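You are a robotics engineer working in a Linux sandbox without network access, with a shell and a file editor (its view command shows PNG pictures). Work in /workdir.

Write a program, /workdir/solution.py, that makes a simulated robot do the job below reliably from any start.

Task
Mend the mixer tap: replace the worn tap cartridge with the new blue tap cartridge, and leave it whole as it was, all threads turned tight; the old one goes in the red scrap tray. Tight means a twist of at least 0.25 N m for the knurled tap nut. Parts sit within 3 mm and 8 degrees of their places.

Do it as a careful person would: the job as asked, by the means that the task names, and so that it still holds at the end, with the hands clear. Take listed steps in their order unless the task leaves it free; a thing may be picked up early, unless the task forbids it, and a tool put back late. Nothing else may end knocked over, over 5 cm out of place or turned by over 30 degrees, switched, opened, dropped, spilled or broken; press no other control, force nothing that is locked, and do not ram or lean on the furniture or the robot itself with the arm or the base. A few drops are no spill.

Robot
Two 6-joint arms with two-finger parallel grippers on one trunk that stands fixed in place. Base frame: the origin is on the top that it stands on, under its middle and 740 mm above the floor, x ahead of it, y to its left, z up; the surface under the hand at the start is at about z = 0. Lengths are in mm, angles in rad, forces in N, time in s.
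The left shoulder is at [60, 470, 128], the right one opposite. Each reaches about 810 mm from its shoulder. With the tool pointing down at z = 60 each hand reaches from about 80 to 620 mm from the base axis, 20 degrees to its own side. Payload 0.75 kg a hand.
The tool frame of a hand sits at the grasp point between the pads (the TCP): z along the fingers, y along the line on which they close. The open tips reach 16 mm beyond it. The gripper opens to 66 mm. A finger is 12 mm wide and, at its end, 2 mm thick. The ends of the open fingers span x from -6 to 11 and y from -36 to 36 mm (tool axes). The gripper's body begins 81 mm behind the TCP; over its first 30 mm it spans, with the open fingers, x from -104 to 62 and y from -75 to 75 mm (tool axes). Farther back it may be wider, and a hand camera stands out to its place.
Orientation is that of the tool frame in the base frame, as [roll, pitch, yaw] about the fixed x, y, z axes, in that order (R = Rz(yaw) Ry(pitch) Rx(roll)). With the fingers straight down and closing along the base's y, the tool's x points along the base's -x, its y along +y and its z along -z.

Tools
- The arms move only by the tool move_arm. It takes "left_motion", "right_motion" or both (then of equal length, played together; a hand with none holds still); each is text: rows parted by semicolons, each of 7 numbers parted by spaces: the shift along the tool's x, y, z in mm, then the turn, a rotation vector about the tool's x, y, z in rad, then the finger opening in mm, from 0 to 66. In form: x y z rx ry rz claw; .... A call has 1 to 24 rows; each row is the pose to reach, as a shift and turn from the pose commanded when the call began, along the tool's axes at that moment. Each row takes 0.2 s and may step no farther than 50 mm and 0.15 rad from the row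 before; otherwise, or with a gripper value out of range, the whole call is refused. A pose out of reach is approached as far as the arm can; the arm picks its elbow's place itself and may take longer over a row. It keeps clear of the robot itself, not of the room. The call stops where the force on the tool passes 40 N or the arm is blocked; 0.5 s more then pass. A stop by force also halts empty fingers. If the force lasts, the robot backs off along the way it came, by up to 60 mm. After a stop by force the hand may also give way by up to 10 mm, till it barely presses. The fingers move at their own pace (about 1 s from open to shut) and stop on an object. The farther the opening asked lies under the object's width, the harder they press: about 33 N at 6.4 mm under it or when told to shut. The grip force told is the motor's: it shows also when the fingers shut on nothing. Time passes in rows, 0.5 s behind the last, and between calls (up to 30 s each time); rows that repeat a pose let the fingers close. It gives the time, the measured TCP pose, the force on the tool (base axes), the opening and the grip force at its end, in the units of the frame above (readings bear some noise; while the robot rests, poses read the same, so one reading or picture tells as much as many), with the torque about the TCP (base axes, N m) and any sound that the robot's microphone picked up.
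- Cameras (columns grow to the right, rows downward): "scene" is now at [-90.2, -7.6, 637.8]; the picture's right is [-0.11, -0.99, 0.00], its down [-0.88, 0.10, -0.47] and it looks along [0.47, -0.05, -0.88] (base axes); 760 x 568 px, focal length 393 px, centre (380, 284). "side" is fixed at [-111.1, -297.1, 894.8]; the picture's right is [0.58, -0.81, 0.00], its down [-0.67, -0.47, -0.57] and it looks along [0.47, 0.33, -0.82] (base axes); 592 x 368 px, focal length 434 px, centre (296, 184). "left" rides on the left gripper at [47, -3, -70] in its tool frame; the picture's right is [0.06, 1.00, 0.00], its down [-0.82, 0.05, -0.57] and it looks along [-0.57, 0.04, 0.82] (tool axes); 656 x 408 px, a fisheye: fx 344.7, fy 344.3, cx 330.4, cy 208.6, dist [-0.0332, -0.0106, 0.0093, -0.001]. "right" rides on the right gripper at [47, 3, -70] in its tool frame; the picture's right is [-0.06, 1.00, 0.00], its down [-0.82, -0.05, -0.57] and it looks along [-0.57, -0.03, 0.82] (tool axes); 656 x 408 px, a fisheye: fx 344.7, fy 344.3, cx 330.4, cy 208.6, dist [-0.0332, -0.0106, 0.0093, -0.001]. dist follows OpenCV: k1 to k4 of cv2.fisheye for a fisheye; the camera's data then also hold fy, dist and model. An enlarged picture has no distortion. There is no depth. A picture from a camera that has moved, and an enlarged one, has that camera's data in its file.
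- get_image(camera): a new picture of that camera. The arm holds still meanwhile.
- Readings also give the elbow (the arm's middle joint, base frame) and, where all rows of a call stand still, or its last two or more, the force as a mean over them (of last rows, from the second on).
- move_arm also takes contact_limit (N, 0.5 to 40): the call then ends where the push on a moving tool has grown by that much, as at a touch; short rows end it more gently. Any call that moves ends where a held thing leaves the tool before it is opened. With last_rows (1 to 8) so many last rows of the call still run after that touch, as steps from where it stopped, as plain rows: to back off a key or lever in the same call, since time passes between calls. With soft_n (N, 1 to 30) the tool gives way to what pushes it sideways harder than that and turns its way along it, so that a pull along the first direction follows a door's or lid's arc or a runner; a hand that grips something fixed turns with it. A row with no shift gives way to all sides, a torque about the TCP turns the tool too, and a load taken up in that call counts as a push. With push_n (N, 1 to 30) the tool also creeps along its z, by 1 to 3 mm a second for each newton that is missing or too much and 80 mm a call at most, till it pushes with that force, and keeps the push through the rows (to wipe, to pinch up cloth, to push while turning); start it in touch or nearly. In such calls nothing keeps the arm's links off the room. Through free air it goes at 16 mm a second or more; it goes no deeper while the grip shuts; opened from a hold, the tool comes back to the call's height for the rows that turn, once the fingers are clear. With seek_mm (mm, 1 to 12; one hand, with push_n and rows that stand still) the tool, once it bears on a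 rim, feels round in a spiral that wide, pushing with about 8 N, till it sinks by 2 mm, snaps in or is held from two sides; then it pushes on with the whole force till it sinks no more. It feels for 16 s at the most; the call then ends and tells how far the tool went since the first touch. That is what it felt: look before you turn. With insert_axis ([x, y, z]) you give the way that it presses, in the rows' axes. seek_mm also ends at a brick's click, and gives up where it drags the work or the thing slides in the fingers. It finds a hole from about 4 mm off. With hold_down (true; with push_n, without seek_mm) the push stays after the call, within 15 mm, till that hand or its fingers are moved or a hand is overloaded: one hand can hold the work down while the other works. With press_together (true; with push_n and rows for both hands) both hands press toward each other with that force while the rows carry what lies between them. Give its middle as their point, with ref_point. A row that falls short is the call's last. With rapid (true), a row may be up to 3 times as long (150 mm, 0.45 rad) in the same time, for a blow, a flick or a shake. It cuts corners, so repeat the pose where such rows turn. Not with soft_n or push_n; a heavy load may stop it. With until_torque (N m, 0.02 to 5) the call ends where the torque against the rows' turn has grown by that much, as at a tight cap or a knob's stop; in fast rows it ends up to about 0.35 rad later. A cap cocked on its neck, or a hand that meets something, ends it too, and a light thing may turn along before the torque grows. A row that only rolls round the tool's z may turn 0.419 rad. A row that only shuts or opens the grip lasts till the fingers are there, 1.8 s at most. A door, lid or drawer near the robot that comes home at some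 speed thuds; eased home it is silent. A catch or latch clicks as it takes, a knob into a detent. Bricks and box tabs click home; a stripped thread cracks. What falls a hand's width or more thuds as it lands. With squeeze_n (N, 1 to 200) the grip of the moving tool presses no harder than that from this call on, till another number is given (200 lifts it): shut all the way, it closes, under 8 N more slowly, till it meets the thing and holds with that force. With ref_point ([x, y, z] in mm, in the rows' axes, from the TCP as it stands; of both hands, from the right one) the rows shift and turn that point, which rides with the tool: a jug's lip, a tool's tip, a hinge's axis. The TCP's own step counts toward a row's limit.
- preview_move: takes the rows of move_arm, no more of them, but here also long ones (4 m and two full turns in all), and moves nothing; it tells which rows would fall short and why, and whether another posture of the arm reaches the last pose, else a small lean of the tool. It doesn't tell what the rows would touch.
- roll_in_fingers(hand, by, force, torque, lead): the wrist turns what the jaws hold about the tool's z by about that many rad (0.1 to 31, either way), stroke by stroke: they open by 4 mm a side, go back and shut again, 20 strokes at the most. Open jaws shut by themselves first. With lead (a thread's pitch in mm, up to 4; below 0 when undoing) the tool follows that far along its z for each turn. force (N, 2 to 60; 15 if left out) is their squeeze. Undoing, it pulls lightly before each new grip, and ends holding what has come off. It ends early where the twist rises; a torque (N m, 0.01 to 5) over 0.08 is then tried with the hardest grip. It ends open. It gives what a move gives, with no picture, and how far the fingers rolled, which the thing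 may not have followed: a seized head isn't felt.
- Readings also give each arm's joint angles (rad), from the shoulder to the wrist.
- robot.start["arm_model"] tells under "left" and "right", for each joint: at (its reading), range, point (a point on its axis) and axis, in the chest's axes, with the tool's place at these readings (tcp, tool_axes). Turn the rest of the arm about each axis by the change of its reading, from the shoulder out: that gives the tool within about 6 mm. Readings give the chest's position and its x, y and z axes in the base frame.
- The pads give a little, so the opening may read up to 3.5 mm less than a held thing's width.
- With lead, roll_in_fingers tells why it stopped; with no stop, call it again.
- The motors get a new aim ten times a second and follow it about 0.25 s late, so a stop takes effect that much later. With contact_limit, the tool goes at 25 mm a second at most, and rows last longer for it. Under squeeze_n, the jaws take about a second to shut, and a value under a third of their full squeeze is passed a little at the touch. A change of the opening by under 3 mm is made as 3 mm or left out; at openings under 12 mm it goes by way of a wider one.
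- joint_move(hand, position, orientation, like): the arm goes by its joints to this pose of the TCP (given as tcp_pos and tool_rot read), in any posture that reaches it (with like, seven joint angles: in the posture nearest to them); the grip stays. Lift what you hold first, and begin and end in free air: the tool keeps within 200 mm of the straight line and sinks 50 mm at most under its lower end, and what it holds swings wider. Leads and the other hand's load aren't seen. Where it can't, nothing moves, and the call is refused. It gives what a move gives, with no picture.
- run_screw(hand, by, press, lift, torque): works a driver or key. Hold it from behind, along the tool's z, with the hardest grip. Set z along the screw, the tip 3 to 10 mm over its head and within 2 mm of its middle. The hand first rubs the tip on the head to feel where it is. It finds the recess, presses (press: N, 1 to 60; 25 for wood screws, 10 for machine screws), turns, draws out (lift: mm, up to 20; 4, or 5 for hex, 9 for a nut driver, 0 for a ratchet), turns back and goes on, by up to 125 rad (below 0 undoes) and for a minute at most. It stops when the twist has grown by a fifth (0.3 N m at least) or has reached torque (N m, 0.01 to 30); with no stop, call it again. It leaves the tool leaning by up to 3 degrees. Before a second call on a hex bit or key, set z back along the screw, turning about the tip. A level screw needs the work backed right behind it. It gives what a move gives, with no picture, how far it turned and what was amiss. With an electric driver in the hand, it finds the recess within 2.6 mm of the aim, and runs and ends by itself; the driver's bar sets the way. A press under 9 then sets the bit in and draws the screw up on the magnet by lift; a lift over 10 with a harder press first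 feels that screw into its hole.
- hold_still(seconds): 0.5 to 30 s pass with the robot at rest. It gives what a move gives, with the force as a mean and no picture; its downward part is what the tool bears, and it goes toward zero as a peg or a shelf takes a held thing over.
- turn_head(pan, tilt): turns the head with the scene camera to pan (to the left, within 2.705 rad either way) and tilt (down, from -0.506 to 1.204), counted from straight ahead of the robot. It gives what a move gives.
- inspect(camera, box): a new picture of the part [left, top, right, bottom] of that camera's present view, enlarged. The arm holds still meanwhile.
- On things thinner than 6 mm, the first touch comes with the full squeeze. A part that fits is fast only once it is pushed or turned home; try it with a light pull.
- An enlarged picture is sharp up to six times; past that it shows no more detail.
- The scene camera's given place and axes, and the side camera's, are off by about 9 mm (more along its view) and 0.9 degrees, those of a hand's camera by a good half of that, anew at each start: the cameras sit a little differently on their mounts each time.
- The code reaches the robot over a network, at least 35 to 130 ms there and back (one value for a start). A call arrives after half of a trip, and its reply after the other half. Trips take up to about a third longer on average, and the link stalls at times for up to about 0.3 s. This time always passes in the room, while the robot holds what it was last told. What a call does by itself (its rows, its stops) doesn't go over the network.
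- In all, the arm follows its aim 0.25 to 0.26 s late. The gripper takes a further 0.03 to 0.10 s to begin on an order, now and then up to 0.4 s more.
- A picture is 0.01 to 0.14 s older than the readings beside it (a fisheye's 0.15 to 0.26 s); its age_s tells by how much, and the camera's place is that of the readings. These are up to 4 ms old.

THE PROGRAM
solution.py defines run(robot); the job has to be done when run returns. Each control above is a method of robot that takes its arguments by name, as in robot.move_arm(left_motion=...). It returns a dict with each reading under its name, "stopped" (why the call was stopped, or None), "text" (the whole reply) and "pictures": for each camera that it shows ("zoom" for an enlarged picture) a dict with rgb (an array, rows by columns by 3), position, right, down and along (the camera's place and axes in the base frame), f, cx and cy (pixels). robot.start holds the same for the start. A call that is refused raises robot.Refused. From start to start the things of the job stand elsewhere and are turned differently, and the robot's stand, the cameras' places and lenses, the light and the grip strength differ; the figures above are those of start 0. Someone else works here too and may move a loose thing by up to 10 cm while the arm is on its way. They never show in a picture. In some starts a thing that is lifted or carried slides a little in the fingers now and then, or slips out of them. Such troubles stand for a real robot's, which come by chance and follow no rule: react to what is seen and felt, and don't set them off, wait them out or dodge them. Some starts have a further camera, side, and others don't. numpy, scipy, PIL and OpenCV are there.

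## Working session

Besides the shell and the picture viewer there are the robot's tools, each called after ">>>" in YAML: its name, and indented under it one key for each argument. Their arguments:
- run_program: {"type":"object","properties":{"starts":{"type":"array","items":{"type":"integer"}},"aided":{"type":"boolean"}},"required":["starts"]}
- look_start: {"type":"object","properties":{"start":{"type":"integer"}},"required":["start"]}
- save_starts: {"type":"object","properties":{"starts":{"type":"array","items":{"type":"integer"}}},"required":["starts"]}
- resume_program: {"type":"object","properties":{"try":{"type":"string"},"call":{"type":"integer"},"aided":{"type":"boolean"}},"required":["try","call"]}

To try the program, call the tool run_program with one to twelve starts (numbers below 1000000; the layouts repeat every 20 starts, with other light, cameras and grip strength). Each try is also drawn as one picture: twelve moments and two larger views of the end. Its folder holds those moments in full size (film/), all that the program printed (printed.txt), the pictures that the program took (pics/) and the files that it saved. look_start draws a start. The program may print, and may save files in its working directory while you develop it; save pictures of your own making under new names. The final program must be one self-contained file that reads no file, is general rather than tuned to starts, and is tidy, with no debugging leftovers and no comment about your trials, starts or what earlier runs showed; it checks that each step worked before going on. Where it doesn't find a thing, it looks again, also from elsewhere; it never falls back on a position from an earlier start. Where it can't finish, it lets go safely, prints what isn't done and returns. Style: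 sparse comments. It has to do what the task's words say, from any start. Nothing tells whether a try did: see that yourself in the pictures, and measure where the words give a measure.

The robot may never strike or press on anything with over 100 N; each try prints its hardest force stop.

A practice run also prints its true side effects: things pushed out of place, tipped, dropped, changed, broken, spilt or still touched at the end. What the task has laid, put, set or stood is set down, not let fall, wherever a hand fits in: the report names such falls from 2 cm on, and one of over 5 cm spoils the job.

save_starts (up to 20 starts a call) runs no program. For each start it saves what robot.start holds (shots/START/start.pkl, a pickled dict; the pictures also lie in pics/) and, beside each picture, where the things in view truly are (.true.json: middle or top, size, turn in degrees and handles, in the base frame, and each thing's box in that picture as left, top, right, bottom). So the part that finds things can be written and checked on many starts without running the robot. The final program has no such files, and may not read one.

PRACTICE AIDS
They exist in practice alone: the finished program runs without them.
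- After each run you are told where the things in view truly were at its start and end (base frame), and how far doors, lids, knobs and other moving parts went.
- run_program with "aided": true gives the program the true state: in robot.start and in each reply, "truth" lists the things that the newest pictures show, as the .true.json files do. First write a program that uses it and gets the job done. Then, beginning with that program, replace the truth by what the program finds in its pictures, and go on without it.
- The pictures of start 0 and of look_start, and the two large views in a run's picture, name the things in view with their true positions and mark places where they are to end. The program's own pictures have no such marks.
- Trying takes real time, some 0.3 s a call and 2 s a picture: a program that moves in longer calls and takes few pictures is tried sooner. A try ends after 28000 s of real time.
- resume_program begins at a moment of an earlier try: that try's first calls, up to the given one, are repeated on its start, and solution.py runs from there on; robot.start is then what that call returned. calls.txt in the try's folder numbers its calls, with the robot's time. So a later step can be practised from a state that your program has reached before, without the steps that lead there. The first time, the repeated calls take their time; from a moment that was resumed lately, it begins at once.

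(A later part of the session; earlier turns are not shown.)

```bash
cd /workdir && sed -n 272,420p src/g_job.py
```

```text
        return frame

    def spot_costs(self, part, arms):
        view = self.scene()
        things = sum(from_above(view, colour) for colour in ("blue", "red", "warm")) > 0.5
        free = (self.bare & ~things) | (from_above(view, "mat") > 0.5)
        room = distance(cv2.medianBlur(free.astype(np.uint8), 3))
        for X, low, high in self.obstacles(part):
            room = np.minimum(room, from_box(TABLE, X, low - 200 * UP, high + 200 * UP))
        away, tail = norm(TABLE - self.tap[:3, 3], axis=-1), room
        if part is self.lever:
            tail = np.min([sample(room, cell(TABLE - x * self.tap[:3, 0])) + x / 4 for x in (0, 35, 70)], 0)
        short = lambda value, least: np.maximum(0, least - value)
        cost = 0.6 * away + 1.2 * short(away, 170) + 2 * short(tail, 65) + 20 * short(tail, 42)
        cost += short(self.leaflet, 145) + 20 * short(self.leaflet, 110)
        cost += short(TABLE[..., 0], 100) + 20 * short(norm(TABLE, axis=-1), 140)
        for arm in arms:
            reach = norm((TABLE - arm.shoulder)[..., :2], axis=-1)
            cost += 2 * short(-reach, -420) + 20 * short(-reach, -540) + short(reach, 270) + 20 * short(reach, 220)
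        return room, cost

    def free_spot(self, part, side, arms):
        """Where the held part can rest on that side with room for the hand, now and when it is taken up again."""
        room, cost = self.spot_costs(part, arms)
        grasp = self.stance(part, side) @ inv(self.hold)
        for index in np.argsort(cost, axis=None)[:4000:8]:
            for yaw in (0, 1, -1, 2, -2, 3, -3, 4)[:8 if side or grasp[2, 2] > -0.8 else 1]:
                X = upright(TABLE.reshape(-1, 3)[index], heading(self.tap) + yaw * np.pi / 4)
                if look_up(room, apply(X, part.sides[side].points)).min() > 12 \
                        and self.room(shift(z=4) @ X @ grasp, 66 if side else part.opening, part) > 14 \
                        and all(arms[0].posture(shift(z=z) @ X @ grasp) is not None for z in (0, 70)) \
                        and any(way.side == part.after[side] for way in self.ways(part, X, side, arms[-1:])):
                    say("   spot", show(X), cost.flat[index])
                    return X
        raise Trouble(f"there is no room for the {part.name}")

    # ------------------------------------------------------------ moving

    def travel(self, arm, goal):
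        points = np.vstack([hand_points(arm.claw)] + ([apply(self.hold, arm.load.shape.points)] if arm.load else []))
        for margin in (0, 40):
            path = arm.line(goal)
            for T in path:
                P = apply(T, points)
                floor = LEAFLET + 24 - 8 * np.maximum(0, look_up(self.leaflet, P) - 15)
                floor = np.maximum(floor, 46 if arm.load else 105)
                for X, low, high in self.boxes(arm.load):
                    aside = from_box(P, X, low - 999 * UP, high + 999 * UP)
                    floor = np.maximum(floor, X[2, 3] + high[2] + 24 - 2 * np.maximum(0, aside - 30))
                wrist = apply(T, [0, 0, -200]) - arm.shoulder
                highest = np.sqrt(max(0, 585 ** 2 - wrist[:2] @ wrist[:2])) - wrist[2]
                T[2, 3] += min(max(0, (floor + margin - P[:, 2]).max()), highest)
            if arm.glide(*(arm.eased(path) if len(path) > 2 else []), goal, rest=1) or norm(gap(arm.T, goal)[:3]) < 12:
                return
            say("! travel", arm.reply["text"][-200:])
            done = np.argmin([norm(gap(arm.T, T) * [1, 1, 1, 80, 80, 80]) for T in path])
            arm.glide(*list(arm.eased(path[:max(1, done)]))[::-1], rest=1)
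        raise Trouble(f"the {arm.side} arm was stopped on its way")

    @staticmethod
    def lookout(arm):
        return downward([280, np.sign(arm.shoulder[1]) * 410, 300])

    def park(self, arm):
        if norm(gap(arm.T, self.lookout(arm))[:3]) > 100:
            self.travel(arm, self.lookout(arm))

    def grip(self, arm, part, grasp):
        """Asks the fingers no farther shut than their full force needs."""
        width = part.width(grasp)
        arm.fingers(width - 10 if width > 22 else 0, 1)
        self.hold, arm.held = inv(grasp), arm.width
        arm.load = part if max(2.5, width - 5) < arm.width < width + 6.5 else None
        return arm.load is not None

    @staticmethod
    def let_go(arm, opening, lift):
        before, arm.load = arm.T, None
        arm.fingers(opening, 1)
        arm.glide(before @ shift(z=-lift), step=12, rest=1)

    # ------------------------------------------------------------ on the table

    def ways(self, part, spot, side, arms, cramped=False):
        """The ways to pick the part up that leave room for the hand and suit the joints, the best first."""
        options, turns = [], np.arange(-5, 7) * np.pi / 6 if part.spins(side) else [0]
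        offsets = [(0, 0, 0)] + [(-4, 0, 0), (4, 0, 0)] * cramped
        for (cost, grasp, after), offset in itertools.product(part.grasps(side), offsets):
            grasp = grasp @ shift(*offset)
            width = part.width(inv(part.sides[side].frame) @ grasp)
            for angle, opening in itertools.product(turns, {gape(width), min(66, width + 10)}):
                X = spot @ spin(angle)
                room = self.room(X @ grasp, opening, part, cramped)
                if room > 1:
                    tried = sum(norm(gap(X @ grasp, other) * [1, 1, 1, 60, 60, 60]) < 25 for other in self.misses)
                    tight = 3 * max(0, 7 - room) + (width - opening) / 8
                    total = cost + norm(offset) + abs(angle) / 2 + 15 * tried + tight
                    options += [(total + 8 * i, Way(arm, X, grasp, opening, after)) for i, arm in enumerate(arms)]
        for _, way in sorted(options, key=lambda option: option[0]):
            if all(way.arm.posture(way.spot @ way.grasp @ shift(z=-height)) is not None for height in (0, 85)):
                yield way

    def line_up(self, part, way):
        """Brings the fingers round the part, looking three times on the way. False if it is not as expected."""
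        arm, X, grasp = way.arm, way.spot, way.grasp
        clear = np.clip(apply(inv(grasp), part.sides[part.side].points)[:, 2].min(), -45, 0) - 16
        for height, reach in ((clear - 40, 24), (clear - 6, 7), (0, 3)):
            goal = X @ grasp @ shift(z=height)
            keyed = reach > 10 and part is self.new and not part.side and grasp[2, 2] < -0.99
            if keyed:
                goal = goal @ shift(x=-20) @ pitch(0.35)
            if reach > 10:
                self.travel(arm, goal)
                arm.settle(goal, 4, 2)
            elif not arm.descend(goal, 2 if height else 1):
                return False
            view = arm.picture(WIDE)
            seen = self.on_table(arm, view, part, X, reach)
            if seen is None and (reach > 10 or not part.side and grasp[2, 2] < -0.95):
                return False
            X = X if seen is None else seen
            if keyed and (angle := lug_angle(view, X)):
                part.lay(upright([*X[:2, 3], way.spot[2, 3]], heading(X) + angle), 0)
                return False
        return arm.descend(X @ grasp, 1)

    def pick_up(self, part, way):
        arm, shape = way.arm, part.sides[part.side]
        part.spot, arm.claw = None, way.opening
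        self.misses.append(way.spot @ way.grasp)
        if not (self.line_up(part, way) and self.grip(arm, part, inv(shape.frame) @ way.grasp)):
            self.let_go(arm, way.opening, 40)
            return False
        self.misses = []
        p = apply(inv(self.tap), way.spot[:3, 3]) * [1, 1, 0]
        away = self.tap[:3, :3] @ (p - np.clip(p, SPOUT * [1, -1, 0], SPOUT * [0, 1, 0]))
        aside = away * max(0, 45 / (norm(away) + 1) - 1)
        arm.glide(*(pose(p=lift) @ arm.T for lift in (12 * UP, aside + 14 * UP, aside + 30 * UP)), step=10, rest=1)
        self.in_hand(arm, arm.picture(WIDE))
        return True

    def set_down(self, arm, spot, side=0):
        part = arm.load
        goal = lambda height: shift(z=height) @ spot @ self.stance(part, side) @ inv(self.hold)
        self.travel(arm, goal(22))
        self.in_hand(arm, arm.picture(WIDE))
        arm.descend(goal(6), 4)
        for _ in range(5):
            before = arm.T
```

```bash
cd /workdir && cat src/b_view.py; ls runs/056_start146 runs/056_start146/pics | head -80
```

```text
# ---------------------------------------------------------------- pictures

COLOURS = {"mat": ((-0.09, 0.055), (-0.06, 0.1)), "grey": ((0.055, 0.17), (-0.18, -0.01)),
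           "red": ((0.41, 2), (-0.25, 0.15)), "blue": ((-1, 0.07), (-2, -0.2)), "brass": ((0.08, 0.38), (0.24, 2)),
           "wood": ((0.16, 0.38), (-0.02, 0.22)), "warm": ((0.08, 0.38), (0.02, 2))}


class View:
    """An undistorted picture. T: the camera's pose; fresh: the pixels where a missing part may show."""

    def __init__(self, picture):
        self.rgb = picture["rgb"].astype(np.float32)
        self.f = picture["f"]
        self.c = np.array([picture["cx"], picture["cy"]]) - 0.5
        u, _, vt = np.linalg.svd(np.array([picture[k] for k in ("right", "down", "along")], float).T)
        self.T = pose(u @ vt, picture["position"])
        self.h, self.w = self.rgb.shape[:2]
        self.log = np.log(cv2.GaussianBlur(self.rgb, (0, 0), 0.6) + 14)
        r, g, b = np.moveaxis(cv2.GaussianBlur(self.rgb, (0, 0), 0.8) + 6, -1, 0)
        red, yellow = (r - g) / (r + g), (g - b) / (g + b)
        overexposed = np.clip((r - 245) / 10, 0, 1)
        red += overexposed * np.maximum(0, np.minimum(0.15, 0.8 * yellow) - red)
        mat = (yellow - red > 0.1) & (red < -0.01) & (yellow < 0.22) & (g > 35)
        self.light, self.fresh = g, np.ones_like(g)
        self.red = red - np.median(np.r_[red[mat], [-0.11] * 999])
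        self.yellow = yellow - np.median(np.r_[yellow[mat], [0.09] * 999])

    def mask(self, colour):
        """Colours are told by their difference from the green mat's."""
        (a, b), (c, d) = COLOURS[colour]
        return ((self.red > a) & (self.red < b) & (self.yellow > c) & (self.yellow < d)).astype(np.float32)

    def pix(self, q):
        return self.f * q[..., :2] / np.maximum(q[..., 2:], 1.0) + self.c

    def project(self, points, T=None):
        return self.pix(apply(inv(self.T if T is None else T), points))

    def on_plane(self, uv, z):
        uv = np.asarray(uv, float)
        d = np.concatenate([(uv - self.c) / self.f, np.ones(uv.shape[:-1] + (1,))], -1) @ self.T[:3, :3].T
        return self.T[:3, 3] + d * (z - self.T[2, 3]) / d[..., 2:]

    def within(self, other):
        """For each pixel, where the other view shows the same point of the table."""
        return other.project(self.on_plane(np.stack(np.meshgrid(np.arange(self.w), np.arange(self.h)), -1), 0))

    def shows(self, uv, margin=2):
        return (uv > margin).all(-1) & (uv < np.array([self.w, self.h]) - 1 - margin).all(-1)

    def covered(self, points):
        outline = cv2.convexHull(self.project(points).clip(-4000, 4000).astype(np.int32))
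        return cv2.fillConvexPoly(np.zeros((self.h, self.w), np.uint8), outline, 1) > 0

    def normals(self, T, points, along, outward):
        uv = self.project(points, T)
        d = self.project(points + 0.2 * along, T) - uv
        n = unit(np.stack([d[:, 1], -d[:, 0]], 1))
        flip = ((self.project(points + 0.2 * outward, T) - uv) * n).sum(1) < 0
        return uv, np.where(flip[:, None], -n, n)


def sample(image, uv):
    grid = uv.reshape(-1, uv.shape[-2], 2).astype(np.float32)
    parts = [cv2.remap(image, grid[i:i + 30000], None, cv2.INTER_LINEAR, borderMode=cv2.BORDER_REPLICATE)
             for i in range(0, len(grid), 30000)]
    return np.concatenate(parts).reshape(uv.shape[:-1] + image.shape[2:])


def profiles(image, uv, n, steps):
    side = np.stack([-n[:, 1], n[:, 0]], 1)[:, None]
    line = uv[:, None] + steps[..., None] * n[:, None]
    return sum(sample(image, line + j * side) for j in (-1, 0, 1)) / 3


def edge_middle(image, uv, n):
    d = profiles(image, uv, n, np.arange(-3, 3.1, 0.5))
    a, b = d[:, :2].mean(1, keepdims=True), d[:, -2:].mean(1, keepdims=True)
    part = (d - b) / np.where(abs(a - b) < 1e-3, 1e-3, a - b)
    return uv + np.clip(part[:, 2:-2].sum(1) * 0.5 - 2.25, -2, 2)[:, None] * n


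def solve(residuals, size=6, soft=0.3):
    scale = np.array([1, 1, 1, 0.005, 0.005, 0.005])[:size]
    return least_squares(residuals, np.zeros(size), loss="soft_l1", f_scale=soft, x_scale=scale, max_nfev=30)


# ---------------------------------------------------------------- camera mount

def finger_outline(width):
    points, along, outward = [], [], []
    for side in (-1, 1):
        far = np.array([-1.55, side * width / 2, 16])
        near = far + [10.2, side * 0.68, 0]
        for start, d, n, t in ((far, [1, 0, 0], [0, 0, 1], np.linspace(1.5, 8.7, 10)),
                               (far, [-0.167, 0, -1], [-1, -side, 0], np.linspace(2, 28, 20)),
                               (near, [0.249, side * 0.284, -1], [0, 0, 1], np.linspace(1.5, 14, 12))):
            points += list(start + t[:, None] * d)
            along += [d] * len(t)
            outward += [n] * len(t)
    return np.array(points), np.array(along, float), np.array(outward, float)


def fit_mount(view, given, width):
    """The hand camera's true pose in the tool frame, from the fingers in its picture."""
    P, D, N = finger_outline(width)
    grey = np.log(view.light + 4)
    soft = cv2.GaussianBlur(grey, (0, 0), 2)
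    _, n = view.normals(given, P, D, N)
    a = np.arange(-11, 11.1, 0.7)
    grid = np.stack(np.meshgrid(a, a, np.arange(-13, 13.1, 1.3)), -1).reshape(-1, 1, 3)
    uv = view.pix(apply(inv(given), P) - grid)
    score = np.clip(sample(soft, uv + 3 * n) - sample(soft, uv - 3 * n), -0.3, 0.3) * view.shows(uv)
    X = given @ pose(p=grid[score.mean(1).argmax(), 0])
    for reach in (8, 4, 2):
        uv, n = view.normals(X, P, D, N)
        steps = np.arange(-reach - 1, reach + 1.1, 0.5)
        values = profiles(grey, uv, n, steps)
        rise = values[:, 4:] - values[:, :-4]
        seen = edge_middle(view.rgb[..., 1].copy(), uv + steps[2:-2][rise.argmax(1), None] * n, n)
        ok = (rise.max(1) > 0.12) & view.shows(seen, 4)

        def residuals(x):
            moved = X @ nudge(x)
            return np.r_[((view.project(P, moved) - seen) * n).sum(1)[ok], gap(given, moved)[3:] / 0.004]

        fit = solve(residuals)
        X = X @ nudge(fit.x)
    return X if (abs(fit.fun[:-3]) < 0.8).sum() > 0.7 * len(P) else None


# ---------------------------------------------------------------- the tap's board

BOARD = np.array([70.0, 75.0, 18.0])
SPOUT = np.array([-124.0, 16.0, 85.4])
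SCREWS = np.array([[x, y, 18.6] for x in (-58, 58) for y in (-63, 63)])


def board_outline(eye, count):
    points, outward = [], []
    for k in (0, 1):
        for side in (-1, 1):
            p, n = np.zeros((count, 3)), np.zeros((count, 3))
            p[:, k], n[:, k] = side * BOARD[k], side
            p[:, 1 - k] = np.linspace(-0.94, 0.94, count) * BOARD[1 - k]
            p[:, 2] = -0.8 if side * eye[k] > BOARD[k] else BOARD[2] - 1
            points.append(p)
            outward.append(n)
    return np.vstack(points), np.cross(np.vstack(outward), UP), np.vstack(outward)


def search_board(view, T, span):
    P, _, N = board_outline(T[:3, 3], 16)
    wood, green = (cv2.GaussianBlur(view.mask(colour), (0, 0), 2.5) for colour in ("wood", "mat"))
    lean = np.radians(np.arange(-span, span + 0.1, 0.8))
    roll = np.radians(np.arange(-0.8 * span, 0.8 * span + 0.1, 1.6))
    turns = turn(np.stack(np.meshgrid(lean, lean, roll), -1).reshape(-1, 3)) @ T[:3, :3]
    best = (-1.0, T)
    for dz in np.linspace(-1.5, 1.5, 5) * span:
        eye = T[:3, 3] + dz * UP
        inner, outer = (view.pix((P + s * N - eye) @ turns) for s in (-4, 4))
        score = (sample(wood, inner) * sample(green, outer) * view.shows(outer)).mean(1)
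        if score.max() > best[0]:
            best = (score.max(), pose(turns[score.argmax()], eye))
    return best[1]


def find_screws(view, T):
    a = np.arange(-8, 8.01, 0.25)
    grid = np.stack(np.meshgrid(a, a, [0.0]), -1)[:, :, 0]
    r = norm(grid, axis=-1)
    points, seen = [], []
    for screw in SCREWS:
        uv = view.project(screw + grid, T)
        colour = sample(view.rgb, uv) + 6
        warm = (colour[..., 0] - colour[..., 2]) / (colour[..., 0] + colour[..., 2])
        ring, core = warm[(r > 6.5) & (r < 8)], np.median(warm[r < 1.5])
        if view.shows(uv).all() and ring.std() < 0.03 and np.median(ring) - core > 0.1:
            weight = np.clip(2 * (np.median(ring) - warm) / (np.median(ring) - core) - 0.5, 0, 1) * (r < 6.5)
            points.append(screw)
            seen.append(view.project(screw + (grid * weight[..., None]).sum((0, 1)) / weight.sum(), T))
    return np.reshape(points, (-1, 3)), np.reshape(seen, (-1, 2))


def find_spout(view, T):
    x = np.linspace(-118, -32, 30)
    P = np.array([[a, side * SPOUT[1], SPOUT[2]] for side in (-1, 1) for a in x])
    uv, n = view.normals(T, P, np.array([1.0, 0, 0]), P * [0, 1, 0])
    steps = np.arange(11, -9.1, -0.5)
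    v = profiles(view.log, uv, n, steps)
    change = norm(v[:, 2:] - v[:, :-2], axis=-1)
    peak = (change[:, 1:-1] > 0.12) & (change[:, 1:-1] > change[:, 2:])
    i, k = np.arange(len(P)), peak.argmax(1)
    a, b, c = (change[i, k + j] for j in range(3))
    at = steps[2:-2][k] - 0.25 * np.clip((c - a) / np.maximum(2 * b - a - c, 1e-6), -1, 1)
    ok = peak.any(1) & (abs(at) < 7.5) & view.shows(uv, 4) & (sample(view.red, uv + 10 * n) < 0.37)
    ok = np.tile(ok[:30] & ok[30:] & (abs(at[:30] + at[30:]) < 3.5), 2)
    return P[ok], n[ok], (uv + at[:, None] * n)[ok]


def fit_board(view, guess, span, spout):
    """The camera's pose in the tap's frame and its information matrix, or None."""
    T = search_board(view, guess, span)
    contrast = view.rgb[..., 0] - view.rgb[..., 1]
    for reach in (12, 6, 3, 2):
        P, D, N = board_outline(T[:3, 3], 40)
        uv, n = view.normals(T, P, D, N)
        steps = np.arange(-reach - 3, reach + 3.1, 0.5)
        v = profiles(view.red, uv, n, steps)
        fall = (v[:, 4:-8] - v[:, 8:-4]) * ((v[:, :-12] > 0.14) & (v[:, :-12] < 0.37) & (v[:, 12:] < 0.06))
        seen = edge_middle(contrast, uv + steps[6:-6][fall.argmax(1), None] * n, n)
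        ok = (fall.max(1) > 0.05) & view.shows(seen, 5)
        if ok.sum() < 40:
            return None
        screws, spots = find_screws(view, T) if reach < 4 else (SCREWS[:0], seen[:0])
        Q, m, marks = find_spout(view, T)
        weight = 0.5 * (spout and reach < 4 and abs(T[1, 3]) < 14 and len(Q) > 12)

        def residuals(x):
            moved = T @ nudge(x)
            wide = np.reshape(((view.project(Q, moved) - marks) * m).sum(1), (2, -1))
            return np.r_[((view.project(P, moved) - seen) * n).sum(1)[ok], weight * (wide[0] - wide[1]),
                         2 * (view.project(screws, moved) - spots).ravel(), gap(guess, moved)[:3] / 200]

        fit = solve(residuals)
        T = T @ nudge(fit.x)
    good = abs(fit.fun[:ok.sum()]) < 0.5
    sides = np.bincount(np.flatnonzero(ok)[good] // 40, minlength=4)
    if good.sum() < 55 or good.mean() < 0.75 or np.sort(sides)[1] < 8:
        return None
    return T, fit.jac.T @ fit.jac / 0.4 ** 2


runs/056_start146:
calls.txt
film
film.png
log.txt
pics
printed.txt
record.pkl
solution.py

runs/056_start146/pics:
000_left.json
000_left.png
000_right.json
000_right.png
000_scene.json
000_scene.png
000_side.json
000_side.png
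002_zoom.json
002_zoom.png
004_zoom.json
004_zoom.png
008_scene.json
008_scene.png
009_zoom.json
009_zoom.png
011_zoom.json
011_zoom.png
016_scene.json
016_scene.png
019_scene.json
019_scene.png
022_scene.json
022_scene.png
025_scene.json
025_scene.png
028_scene.json
028_scene.png
029_zoom.json
029_zoom.png
033_scene.json
033_scene.png
036_zoom.json
036_zoom.png
042_zoom.json
042_zoom.png
052_zoom.json
052_zoom.png
054_scene.json
054_scene.png
056_zoom.json
056_zoom.png
079_zoom.json
079_zoom.png
085_zoom.json
085_zoom.png
092_zoom.json
092_zoom.png
095_scene.json
095_scene.png
097_zoom.json
097_zoom.png
113_zoom.json
113_zoom.png
118_zoom.json
118_zoom.png
134_zoom.json
134_zoom.png
137_zoom.json
137_zoom.png
142_zoom.json
142_zoom.png
152_zoom.json
152_zoom.png
155_scene.json
155_scene.png
157_zoom.json
157_zoom.png
172_zoom.json
```

```bash
cd /workdir && cut -c1-220 runs/056_start146/log.txt | head -130
```

```text
  #1 t=1.4 l 4 [ 20.46 -59.93  25.43   0.    -0.01   0.    66.  ]  p=[281.7, 411.1, 299.3] w=66.1 g=0.1 F=[3.9, -0.5, 4.0] T=[0.08, 0.14, 0.0] 
  #2 pic {'camera': 'left', 'box': [140, 70, 520, 290]}
  #3 t=4.4 r 10 [  -7.84 -184.2    17.4    -0.01   -0.01    0.01   66.  ]  p=[281.4, -410.1, 300.1] w=66.1 g=0.2 F=[3.1, 1.2, 3.5] T=[-0.05, 0.13, 0.02] 
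  #4 pic {'camera': 'right', 'box': [140, 70, 520, 290]}
  #5 t=5.8 r turn_head  {'pan': -0.25, 'tilt': 1.1} p=[281.3, -410.2, 300.0] w=66.1 g=0.1 F=[4.2, 1.3, 3.2] T=[-0.04, 0.12, -0.02] 
  #6 t=6.9 r hold_still  {'seconds': 0.5} p=[281.2, -410.2, 299.9] w=66.1 g=0.1 F=[3.2, 1.5, 3.3] T=[-0.09, 0.07, 0.0] 
  #7 pic {'camera': 'scene'}
  #8 pic {'camera': 'scene', 'box': [295, 216, 472, 348]}
tap candidates [(np.float64(0.62), '[197.8 -99.1 -1.0 | 0.1 0.4 -0.7]'), (np.float64(0.11), '[188.7 -93.6 40.9 | -0.8 0.2 89.4]'), (np.float64(0.21), '[197.8 -99.1 -1.0 | 0.1 0.4 179.3]'), (np.float64(0.14), '[188.7 -93.
  #9 t=11.2 r 14 [ 99.66 310.77  17.75   0.01  -0.01   0.01  66.  ]  p=[180.3, -100.7, 281.6] w=66.1 g=0.1 F=[-0.8, -6.0, -4.1] T=[0.17, 0.01, 0.03] 
  #10 pic {'camera': 'right', 'box': [110, 0, 550, 240]}
   aligned [ 3.44 -4.35 -0.  ] -15 0 [201.2 -103.4 0.0 | 0.0 0.0 -0.7]
  #11 t=15.3 r 14 [-100.4  -306.15  -11.9    -0.06    0.03    0.02   66.  ]  p=[279.2, -407.0, 296.4] w=66.1 g=0.1 F=[3.7, 0.8, 2.7] T=[-0.01, -0.17, -0.02] 
  #12 t=16.4 r turn_head  {'pan': -0.25, 'tilt': 1.1} p=[279.1, -407.0, 296.2] w=66.1 g=0.1 F=[3.9, 1.2, 2.8] T=[-0.08, -0.17, -0.1] 
  #13 t=17.4 r hold_still  {'seconds': 0.5} p=[278.9, -407.1, 296.1] w=66.1 g=0.2 F=[3.3, 0.8, 1.4] T=[-0.01, -0.15, -0.02] 
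  #14 pic {'camera': 'scene'}
  #15 t=18.6 r turn_head  {'pan': -0.25, 'tilt': 1.1} p=[278.8, -407.1, 296.0] w=66.1 g=0.1 F=[2.9, 1.0, 1.1] T=[-0.06, -0.13, -0.04] 
  #16 t=19.7 r hold_still  {'seconds': 0.5} p=[278.7, -407.2, 296.0] w=66.1 g=0.0 F=[3.4, 1.8, 1.3] T=[-0.02, -0.13, 0.02] 
  #17 pic {'camera': 'scene'}
  #18 t=21.3 r turn_head  {'pan': 0.35, 'tilt': 1.1} p=[278.5, -407.1, 295.9] w=66.1 g=0.0 F=[2.8, 0.9, 2.1] T=[-0.04, -0.09, -0.03] 
  #19 t=22.4 r hold_still  {'seconds': 0.5} p=[278.4, -407.1, 295.8] w=66.1 g=0.1 F=[2.5, 0.7, 1.7] T=[-0.02, -0.1, -0.04] 
  #20 pic {'camera': 'scene'}
  #21 t=24.3 r turn_head  {'pan': -0.8, 'tilt': 1.1} p=[278.3, -407.5, 295.7] w=66.1 g=0.0 F=[2.0, -0.1, 0.0] T=[-0.02, -0.12, -0.02] 
  #22 t=25.4 r hold_still  {'seconds': 0.5} p=[278.2, -407.5, 295.7] w=66.1 g=0.2 F=[1.9, 0.6, 0.1] T=[-0.03, -0.12, -0.02] 
  #23 pic {'camera': 'scene'}
  #24 t=27.0 r turn_head  {'pan': -0.25, 'tilt': 1.1} p=[278.1, -407.5, 295.7] w=66.1 g=0.1 F=[1.6, 0.8, 0.7] T=[0.03, -0.09, 0.0] 
  #25 t=28.1 r hold_still  {'seconds': 0.5} p=[278.1, -407.6, 295.7] w=66.1 g=0.1 F=[1.2, 0.9, 1.0] T=[0.02, -0.12, -0.05] 
  #26 pic {'camera': 'scene'}
  #27 pic {'camera': 'scene', 'box': [389, 254, 477, 319]}
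search blue cartridge [ 173.28 -223.35   20.  ] 0.02 0.80 0.20 [179.3 -225.5 0.0 | 0.0 0.0 63.8] TRUE c=179 -227 40 foot=0 yaw=64 tilt=0
  #28 t=32.9 r turn_head  {'pan': -0.25, 'tilt': 1.1} p=[277.8, -407.8, 295.9] w=66.1 g=0.0 F=[0.1, 1.0, 1.1] T=[-0.02, -0.1, -0.01] 
  #29 t=34.0 r hold_still  {'seconds': 0.5} p=[277.8, -407.8, 295.9] w=66.1 g=0.1 F=[0.8, 0.3, -0.2] T=[0.02, -0.11, -0.03] 
  #30 pic {'camera': 'scene'}
TAKE OFF lever
  #31 t=37.5 r 14 [ 87.27 292.36 102.58   0.05   0.04   0.03  46.  ]  p=[196.7, -110.0, 211.4] w=45.9 g=0.1 F=[-1.9, -5.1, -2.1] T=[-0.16, 0.05, 0.04] 
  #32 t=38.3 r 1 [-2.    3.36 -2.82 -0.01  0.    0.   46.  ]  p=[197.7, -106.1, 214.0] w=45.9 g=0.1 F=[-2.2, -5.8, -1.8] T=[-0.12, -0.04, 0.02] 
  #33 pic {'camera': 'right', 'box': [110, 0, 550, 240]}
   sight jump [-0.39 -0.87  0.63]
  #34 t=39.6 r 2 [-2.96  0.93 13.98 -0.    0.    0.   46.  ]  p=[202.0, -101.0, 205.2] w=45.9 g=0.0 F=[0.9, 0.6, 2.7] T=[-0.18, -0.01, 0.03] 
  #35 t=40.6 r 2 [ 1.14 -4.69 12.27  0.01  0.   -0.   46.  ]  p=[200.6, -105.0, 192.3] w=45.9 g=0.1 F=[0.0, 3.0, 2.7] T=[-0.12, 0.07, 0.01] 
  #36 t=41.4 r 1 [ 0.5  -0.36  3.47  0.   -0.   -0.   46.  ]  p=[200.2, -105.6, 188.2] w=45.9 g=0.0 F=[0.9, 2.5, 2.7] T=[-0.13, 0.08, -0.01] 
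  #37 t=42.1 r 1 [ 0.25  0.27  2.33 -0.   -0.   -0.   46.  ]  p=[199.8, -105.3, 185.1] w=45.9 g=0.1 F=[1.0, 3.2, 2.2] T=[-0.19, 0.13, 0.0] 
  #38 pic {'camera': 'right', 'box': [110, 0, 550, 240]}
   sight jump [-0.28 -0.61  0.16]
  #39 t=43.1 r 1 [-0.41  0.1   4.45  0.    0.    0.   46.  ]  p=[199.8, -105.3, 181.3] w=45.9 g=0.1 F=[0.7, 2.1, 2.6] T=[-0.13, 0.11, -0.02] 
  #40 t=43.9 r 1 [-0.28  0.1   2.65  0.    0.    0.01 46.  ]  p=[200.1, -105.1, 180.4] w=45.9 g=0.1 F=[-0.1, 1.0, 2.5] T=[-0.13, 0.08, 0.03] 
  #41 t=44.7 r 1 [ 0.01 -0.14  2.75  0.    0.01 -0.   46.  ]  p=[199.9, -105.0, 180.0] w=45.9 g=0.3 F=[-0.1, -1.3, 4.2] T=[0.08, -0.11, 0.01] 
  #42 t=45.6 r 1 [-0.21 -0.24  2.37  0.   -0.   -0.   46.  ]  p=[200.0, -104.4, 179.6] w=45.9 g=0.2 F=[0.1, 0.0, 9.7] T=[0.12, -0.06, -0.02] 
  #43 t=47.0 r 2 [ 0.  0.  0.  0.  0.  0. 20.]  p=[199.4, -102.0, 179.7] w=31.4 g=33.2 F=[1.2, 5.4, 8.3] T=[0.01, 0.0, -0.03] 
  #44 t=49.0 r 7 [  1.59   1.09 -25.19   0.     0.    -0.01  20.  ]  p=[198.4, -104.8, 192.8] w=31.1 g=32.5 F=[-1.4, -3.0, -3.0] T=[0.16, -0.05, -0.01] heard: pop
  #45 t=50.2 r 3 [ -0.62   0.05 -12.22  -0.02  -0.01  -0.    20.  ]  p=[200.0, -103.9, 199.1] w=31.1 g=33.4 F=[0.1, 0.4, -4.1] T=[0.19, -0.05, -0.02] 
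  #46 pic {'camera': 'right', 'box': [110, 0, 550, 240]}
   sight jump [-0.4   0.61 -0.31]
   in hand lever [-0.0 -0.0 -0.0 | 0.0 0.0 0.0] 0.38 at [-0.3 0.7 188.2 | 0.4 1.1 0.3] TRUE c=-34 -3 197 foot=186 yaw=1 tilt=1 [0.35, 0.35, 0.33]
  #47 t=52.0 r 1 [ 0.2  -0.98 -6.15 -0.02 -0.01  0.01 20.  ]  p=[200.7, -105.2, 206.8] w=31.1 g=33.3 F=[1.3, 5.3, -1.6] T=[-0.17, 0.04, 0.03] 
  #48 pic {'camera': 'scene'}
   spot [68.0 -200.0 0.0 | 0.0 0.0 -0.7] 137.27355257010078
  #49 t=55.5 r 13 [ 121.31 -113.18  177.43    0.03   -0.21    0.04   20.  ]  p=[65.5, -203.1, 42.6] w=31.1 g=33.0 F=[-1.0, 1.1, 2.9] T=[-0.12, -0.01, -0.05] 
  #50 pic {'camera': 'right', 'box': [110, 0, 550, 240]}
   in hand lever [-6.5 -0.5 6.4 | 7.2 0.2 -0.1] 0.41 at [-136.7 -93.8 37.5 | -4.8 -1.5 -0.4] TRUE c=-168 -96 35 foot=14 yaw=0 tilt=12 [0.41, 0.32, 0.38]
  #51 t=57.5 r 2 [ 2.4  -6.59 15.01  0.03 -0.12 -0.01 20.  ]  p=[66.0, -207.8, 26.8] w=31.1 g=33.1 F=[0.1, -0.2, 0.6] T=[0.11, 0.11, -0.01] 
  #52 t=58.3 r 1 [ 0.26 -1.56  6.28  0.   -0.   -0.01 20.  ]  p=[66.8, -207.9, 21.3] w=31.1 g=33.1 F=[0.8, 0.9, 2.8] T=[-0.14, 0.08, -0.12] 
  #53 t=59.1 r 1 [-0.74 -1.38  4.71 -0.    0.01 -0.   20.  ]  p=[66.9, -209.4, 17.8] w=31.1 g=32.9 F=[-1.6, 2.4, 10.2] T=[-0.05, 0.18, -0.13] 
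  #54 t=59.9 r 1 [-1.73  0.02  3.29  0.01 -0.   -0.   20.  ]  p=[67.2, -209.3, 17.7] w=31.1 g=33.4 F=[-3.8, -3.7, 18.8] T=[0.09, 0.05, -0.03] 
  #55 t=60.7 r 1 [-1.2  -0.16  0.11  0.01 -0.    0.01 20.  ]  p=[67.2, -209.2, 17.7] w=31.1 g=33.1 F=[-4.2, -5.7, 19.2] T=[0.22, 0.06, 0.1] 
  #56 t=61.5 r 1 [-1.22 -0.25  0.1   0.01 -0.    0.01 20.  ]  p=[67.1, -209.3, 17.7] w=31.1 g=33.3 F=[-4.5, -3.4, 11.9] T=[0.39, 0.17, 0.22] 
  #57 t=62.5 r 1 [-1.32 -0.15  0.14  0.01 -0.    0.   20.  ]  p=[66.9, -209.3, 17.8] w=31.1 g=32.7 F=[-4.9, -2.6, 12.6] T=[0.37, 0.16, 0.2] 
  #58 t=63.2 r 1 [-1.46 -0.13  0.29  0.   -0.    0.   20.  ]  p=[67.0, -209.2, 17.9] w=31.1 g=32.5 F=[-6.3, -1.5, 11.5] T=[0.29, 0.11, 0.13] 
  #59 t=64.0 r 1 [-1.3  -0.21  0.34  0.   -0.    0.   20.  ]  p=[67.1, -209.2, 17.9] w=31.1 g=32.9 F=[-6.7, -2.0, 13.2] T=[0.27, 0.11, 0.15] 
  #60 t=65.6 r 5 [ 0.  0.  0.  0.  0.  0. 20.] {'push_n': 4, 'insert_axis': array([ 0.24, -0.01,  0.97])} p=[76.4, -212.2, 18.0] w=31.1 g=32.9 F=[-1.0, 2.4, 5.6] T=[-0.09, 0.11, -0.08] 
  #61 t=67.2 r 5 [ 0.  0.  0.  0.  0.  0. 20.] {'push_n': 4, 'insert_axis': array([0.25, 0.01, 0.97])} p=[76.4, -212.2, 18.0] w=31.1 g=32.7 F=[-1.2, 1.8, 4.5] T=[0.12, 0.07, 0.01] 
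  #62 t=68.8 r 5 [ 0.  0.  0.  0.  0.  0. 20.] {'push_n': 4, 'insert_axis': array([0.25, 0.01, 0.97])} p=[76.4, -212.2, 18.0] w=31.1 g=32.9 F=[-0.9, 1.8, 4.8] T=[0.13, 0.06, 0.01] 
  #63 t=70.4 r 5 [ 0.  0.  0.  0.  0.  0. 20.] {'push_n': 4, 'insert_axis': array([0.25, 0.01, 0.97])} p=[76.4, -212.2, 18.0] w=31.1 g=32.7 F=[-0.4, 1.4, 4.9] T=[0.15, 0.1, -0.03] 
  #64 t=72.0 r 5 [ 0.  0.  0.  0.  0.  0. 20.] {'push_n': 4, 'insert_axis': array([0.25, 0.01, 0.97])} p=[76.4, -212.2, 18.0] w=31.1 g=32.8 F=[-1.2, 1.6, 5.1] T=[0.11, 0.05, 0.01] 
   down [75.2 -202.8 9.8 | -0.2 0.9 -2.1] TRUE c=45 -207 10 foot=-13 yaw=0 tilt=14
  #65 t=73.4 r 2 [ 0.   0.   0.   0.   0.   0.  47.4]  p=[76.5, -215.7, 18.5] w=45.6 g=0.1 F=[-2.1, -8.6, 15.8] T=[0.24, 0.1, 0.12] 
  #66 t=75.6 r 8 [  4.73   1.28 -57.53  -0.01   0.01  -0.01  47.4 ]  p=[58.5, -211.8, 65.2] w=47.3 g=0.1 F=[0.0, -0.2, -4.1] T=[0.14, 0.02, 0.07] 
TAKE OFF dome
  #67 t=78.8 r 13 [-164.34  115.76 -104.92   -0.08    0.35   -0.05   66.  ]  p=[198.5, -107.6, 211.6] w=66.1 g=0.0 F=[-1.6, -3.4, 1.1] T=[-0.17, 0.02, 0.0] 
  #68 t=79.6 r 1 [-1.97  2.64  5.32  0.01 -0.01  0.   66.  ]  p=[200.3, -105.1, 204.3] w=66.1 g=0.0 F=[-2.3, -4.9, -2.0] T=[-0.13, 0.13, 0.03] 
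  #69 pic {'camera': 'right', 'box': [110, 0, 550, 240]}
   sight jump [ 0.19 -0.37  0.85]
  #70 t=81.6 r 6 [-2.78 -0.87 41.05  0.   -0.01  0.01 66.  ]  p=[201.4, -101.2, 167.5] w=66.1 g=0.1 F=[0.4, 0.4, 2.8] T=[-0.11, 0.12, 0.02] 
  #71 t=82.6 r 2 [ 0.47 -4.54 11.27  0.01  0.    0.   66.  ]  p=[200.0, -105.7, 156.3] w=66.1 g=0.1 F=[0.5, 1.4, 2.2] T=[-0.16, 0.01, 0.07] 
  #72 t=83.4 r 1 [-0.19  0.22  4.18  0.    0.    0.   66.  ]  p=[200.1, -105.5, 153.1] w=66.1 g=0.1 F=[-0.2, 0.2, 2.9] T=[-0.16, 0.03, -0.01] 
  #73 t=84.2 r 1 [-0.09 -0.05  2.99  0.    0.    0.   66.  ]  p=[199.6, -106.2, 149.5] w=66.1 g=0.0 F=[0.6, 0.2, 2.2] T=[-0.13, 0.08, 0.03] 
  #74 pic {'camera': 'right', 'box': [110, 0, 550, 240]}
   sight jump [-0.52 -0.37 -0.32]
  #75 t=85.2 r 1 [-0.97  1.04  5.13 -0.01  0.    0.   66.  ]  p=[199.5, -104.2, 144.7] w=66.1 g=0.1 F=[-0.2, 0.8, 2.9] T=[-0.15, 0.03, 0.05] 
  #76 t=86.0 r 1 [-1.07 -0.92  2.24 -0.01 -0.    0.   66.  ]  p=[200.8, -105.2, 139.5] w=66.1 g=0.1 F=[1.4, 2.5, 1.8] T=[-0.15, 0.0, 0.01] 
  #77 t=87.3 r 2 [ 0.  0.  0.  0.  0.  0. 45.]  p=[200.3, -102.8, 139.3] w=54.3 g=30.5 F=[2.1, 4.9, 1.9] T=[-0.09, 0.0, -0.04] 
  #78 t=89.3 r 7 [  2.2    1.22 -29.9   -0.     0.    -0.01  45.  ]  p=[200.3, -102.1, 158.4] w=54.3 g=31.0 F=[2.1, 7.1, -7.6] T=[0.33, -0.14, -0.09] 
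  #79 t=92.1 r 11 [  5.57  -1.29 -77.07  -0.01  -0.01  -0.02  45.  ]  p=[199.6, -106.8, 236.7] w=54.3 g=30.8 F=[0.2, 0.2, -4.1] T=[0.15, -0.02, -0.02] 
  #80 pic {'camera': 'right', 'box': [110, 0, 550, 240]}
   sight jump [ 0.62  0.87 -0.71]
   in hand dome [-0.0 -0.0 -0.0 | -0.0 0.0 0.0] 0.38 at [-0.6 -2.2 194.6 | 0.5 0.5 -0.0] TRUE c=0 -5 228 foot=197 yaw=1 tilt=1 [0.28, 0.22, 0.18]
  #81 t=93.7 r 1 [-0.13  1.75  0.3  -0.01 -0.01 -0.   45.  ]  p=[200.7, -106.4, 237.3] w=54.3 g=31.2 F=[1.6, -0.1, -1.9] T=[-0.13, 0.13, 0.01] 
  #82 pic {'camera': 'scene'}
   spot [224.0 -320.0 0.0 | 0.0 0.0 -0.7] 180.49866814031736
  #83 t=97.9 r 16 [ -39.23 -214.78  167.43   -0.03   -0.02    0.05   45.  ]  p=[221.1, -313.9, 70.4] w=54.3 g=30.8 F=[1.6, 0.2, 1.8] T=[-0.12, 0.12, 0.06] 
  #84 pic {'camera': 'right', 'box': [110, 0, 550, 240]}
   in hand dome [-0.0 0.0 -0.0 | 0.0 0.0 0.0] 0.38 at [26.4 -208.1 26.7 | -0.4 -1.9 -0.1] TRUE c=20 -215 63 foot=31 yaw=1 tilt=2 [0.29, 0.25, 0.15]
  #85 t=99.4 r 1 [ 0.01 -7.14  6.4   0.03  0.01  0.   45.  ]  p=[221.5, -318.9, 63.5] w=54.3 g=30.9 F=[1.0, 0.1, 1.7] T=[0.15, -0.1, -0.04] 
  #86 t=100.2 r 1 [ 0.71 -2.25  6.89  0.01  0.    0.   45.  ]  p=[219.7, -321.6, 57.0] w=54.3 g=30.7 F=[-0.1, -1.1, 2.1] T=[-0.08, 0.15, 0.01] 
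  #87 t=101.0 r 1 [-0.79  0.6   4.45 -0.   -0.   -0.   45.  ]  p=[220.1, -321.5, 52.7] w=54.3 g=30.4 F=[0.4, 0.2, 2.2] T=[-0.06, 0.14, -0.03] 
  #88 t=101.8 r 1 [-0.28  0.46  2.17  0.    0.    0.   45.  ]  p=[220.5, -321.4, 49.7] w=54.3 g=30.7 F=[-0.3, 0.3, 1.2] T=[-0.09, 0.14, 0.02] 
  #89 t=103.4 r 5 [ 0.  0.  0.  0.  0.  0. 45.] {'push_n': 4, 'insert_axis': array([-0.06, -0.07,  1.  ])} p=[221.1, -321.0, 43.6] w=54.3 g=30.9 F=[0.2, 0.5, 2.1] T=[-0.12, 0.16, 0.04] 
  #90 t=105.0 r 5 [ 0.  0.  0.  0.  0.  0. 45.] {'push_n': 4, 'insert_axis': array([-0.06, -0.06,  1.  ])} p=[220.8, -321.1, 38.2] w=54.3 g=31.0 F=[1.9, 0.1, 2.1] T=[-0.12, 0.11, 0.07] 
  #91 t=106.6 r 5 [ 0.  0.  0.  0.  0.  0. 45.] {'push_n': 4, 'insert_axis': array([-0.06, -0.07,  1.  ])} p=[221.3, -320.7, 37.8] w=54.3 g=31.0 F=[0.1, -0.2, 8.3] T=[0.2, 0.01, 0.04] 
   down [224.7 -319.2 -5.8 | -0.0 -0.0 -0.3] TRUE c=221 -325 31 foot=0 yaw=1 tilt=1
  #92 t=108.2 r 2 [ 0.  0.  0.  0.  0.  0. 66.]  p=[221.1, -320.8, 37.6] w=66.1 g=0.1 F=[0.4, 0.3, 1.8] T=[0.02, -0.01, 0.04] 
  #93 t=110.3 r 8 [  2.71   3.3  -51.15  -0.01   0.    -0.01  66.  ]  p=[216.9, -321.8, 82.1] w=66.1 g=0.0 F=[0.3, 1.0, -3.9] T=[0.17, -0.11, -0.02] 
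TAKE OFF ring
  #94 t=114.0 r 15 [  42.54  217.24 -116.61    0.01    0.01   -0.03   45.  ]  p=[202.0, -107.9, 211.4] w=45.1 g=0.0 F=[-1.3, -3.5, -1.2] T=[-0.14, 0.05, 0.02] 
  #95 t=114.8 r 1 [ 2.19  2.37  5.15 -0.01  0.01  0.   45.  ]  p=[200.6, -102.9, 210.4] w=45.1 g=0.1 F=[0.5, -0.7, 1.6] T=[-0.16, 0.03, 0.02] 
  #96 t=115.5 r 1 [ 0.47 -2.11  3.2   0.01  0.01  0.   45.  ]  p=[198.6, -104.5, 206.2] w=45.1 g=0.1 F=[0.7, 1.3, 2.3] T=[-0.19, 0.03, 0.02] 
  #97 pic {'camera': 'right', 'box': [110, 0, 550, 240]}
   sight jump [-0.27 -0.04  0.44]
  #98 t=116.9 r 3 [-2.98 -1.74 29.51  0.    0.    0.   45.  ]  p=[198.4, -104.9, 177.9] w=45.1 g=0.1 F=[-0.1, 1.5, 1.9] T=[-0.14, 0.07, -0.01] 
  #99 t=117.7 r 1 [-1.84 -0.96  8.24 -0.    0.    0.   45.  ]  p=[199.4, -105.0, 169.3] w=45.1 g=0.1 F=[-0.2, 0.6, 2.8] T=[-0.17, 0.03, 0.01] 
  #100 t=118.5 r 1 [-0.53 -0.87  3.65 -0.    0.    0.   45.  ]  p=[199.3, -106.0, 164.9] w=45.1 g=0.1 F=[0.9, 0.3, 2.1] T=[-0.17, 0.04, 0.0] 
  #101 t=119.5 r 1 [-0.46  0.09  2.29 -0.    0.    0.   45.  ]  p=[199.5, -106.7, 163.0] w=44.8 g=0.1 F=[0.3, -0.3, 7.3] T=[-0.09, 0.02, 0.06] 
  #102 pic {'camera': 'right', 'box': [110, 0, 550, 240]}
   sight jump [-0.43 -0.73 -0.15]
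  #103 t=120.5 r 1 [-0.9   1.57  5.19 -0.   -0.01  0.   45.  ]  p=[200.5, -105.0, 162.8] w=44.2 g=0.0 F=[-0.9, -2.9, 11.9] T=[0.02, 0.1, 0.09] 
  #104 t=121.3 r 1 [-0.16 -0.31  7.    0.01 -0.    0.01 45.  ]  p=[200.4, -104.6, 162.4] w=43.4 g=0.1 F=[-1.9, -7.6, 23.7] T=[0.19, 0.19, 0.12] 
  #105 t=122.1 r 1 [ 0.03 -0.58  3.58  0.01  0.    0.   45.  ]  p=[200.3, -104.7, 162.3] w=43.4 g=0.0 F=[-4.7, -10.4, 25.6] T=[0.47, 0.04, 0.17] 
  #106 t=122.8 r 1 [-0.08 -0.49  3.48  0.01  0.    0.   45.  ]  p=[200.3, -104.7, 162.3] w=43.4 g=0.1 F=[-3.4, -9.5, 30.4] T=[0.32, 0.11, 0.18] 
  #107 t=123.8 r 1 [-0.08 -0.49  3.48  0.01  0.    0.   45.  ]  p=[200.0, -104.7, 162.0] w=43.4 g=0.0 F=[-3.7, -10.6, 32.7] T=[0.73, 0.04, 0.2] 
  #108 t=124.5 r 1 [-0.35 -0.42  3.14  0.01  0.   -0.   45.  ]  p=[200.0, -104.8, 162.0] w=43.7 g=0.1 F=[-3.6, -10.2, 35.1] T=[0.73, 0.08, 0.19] 
```

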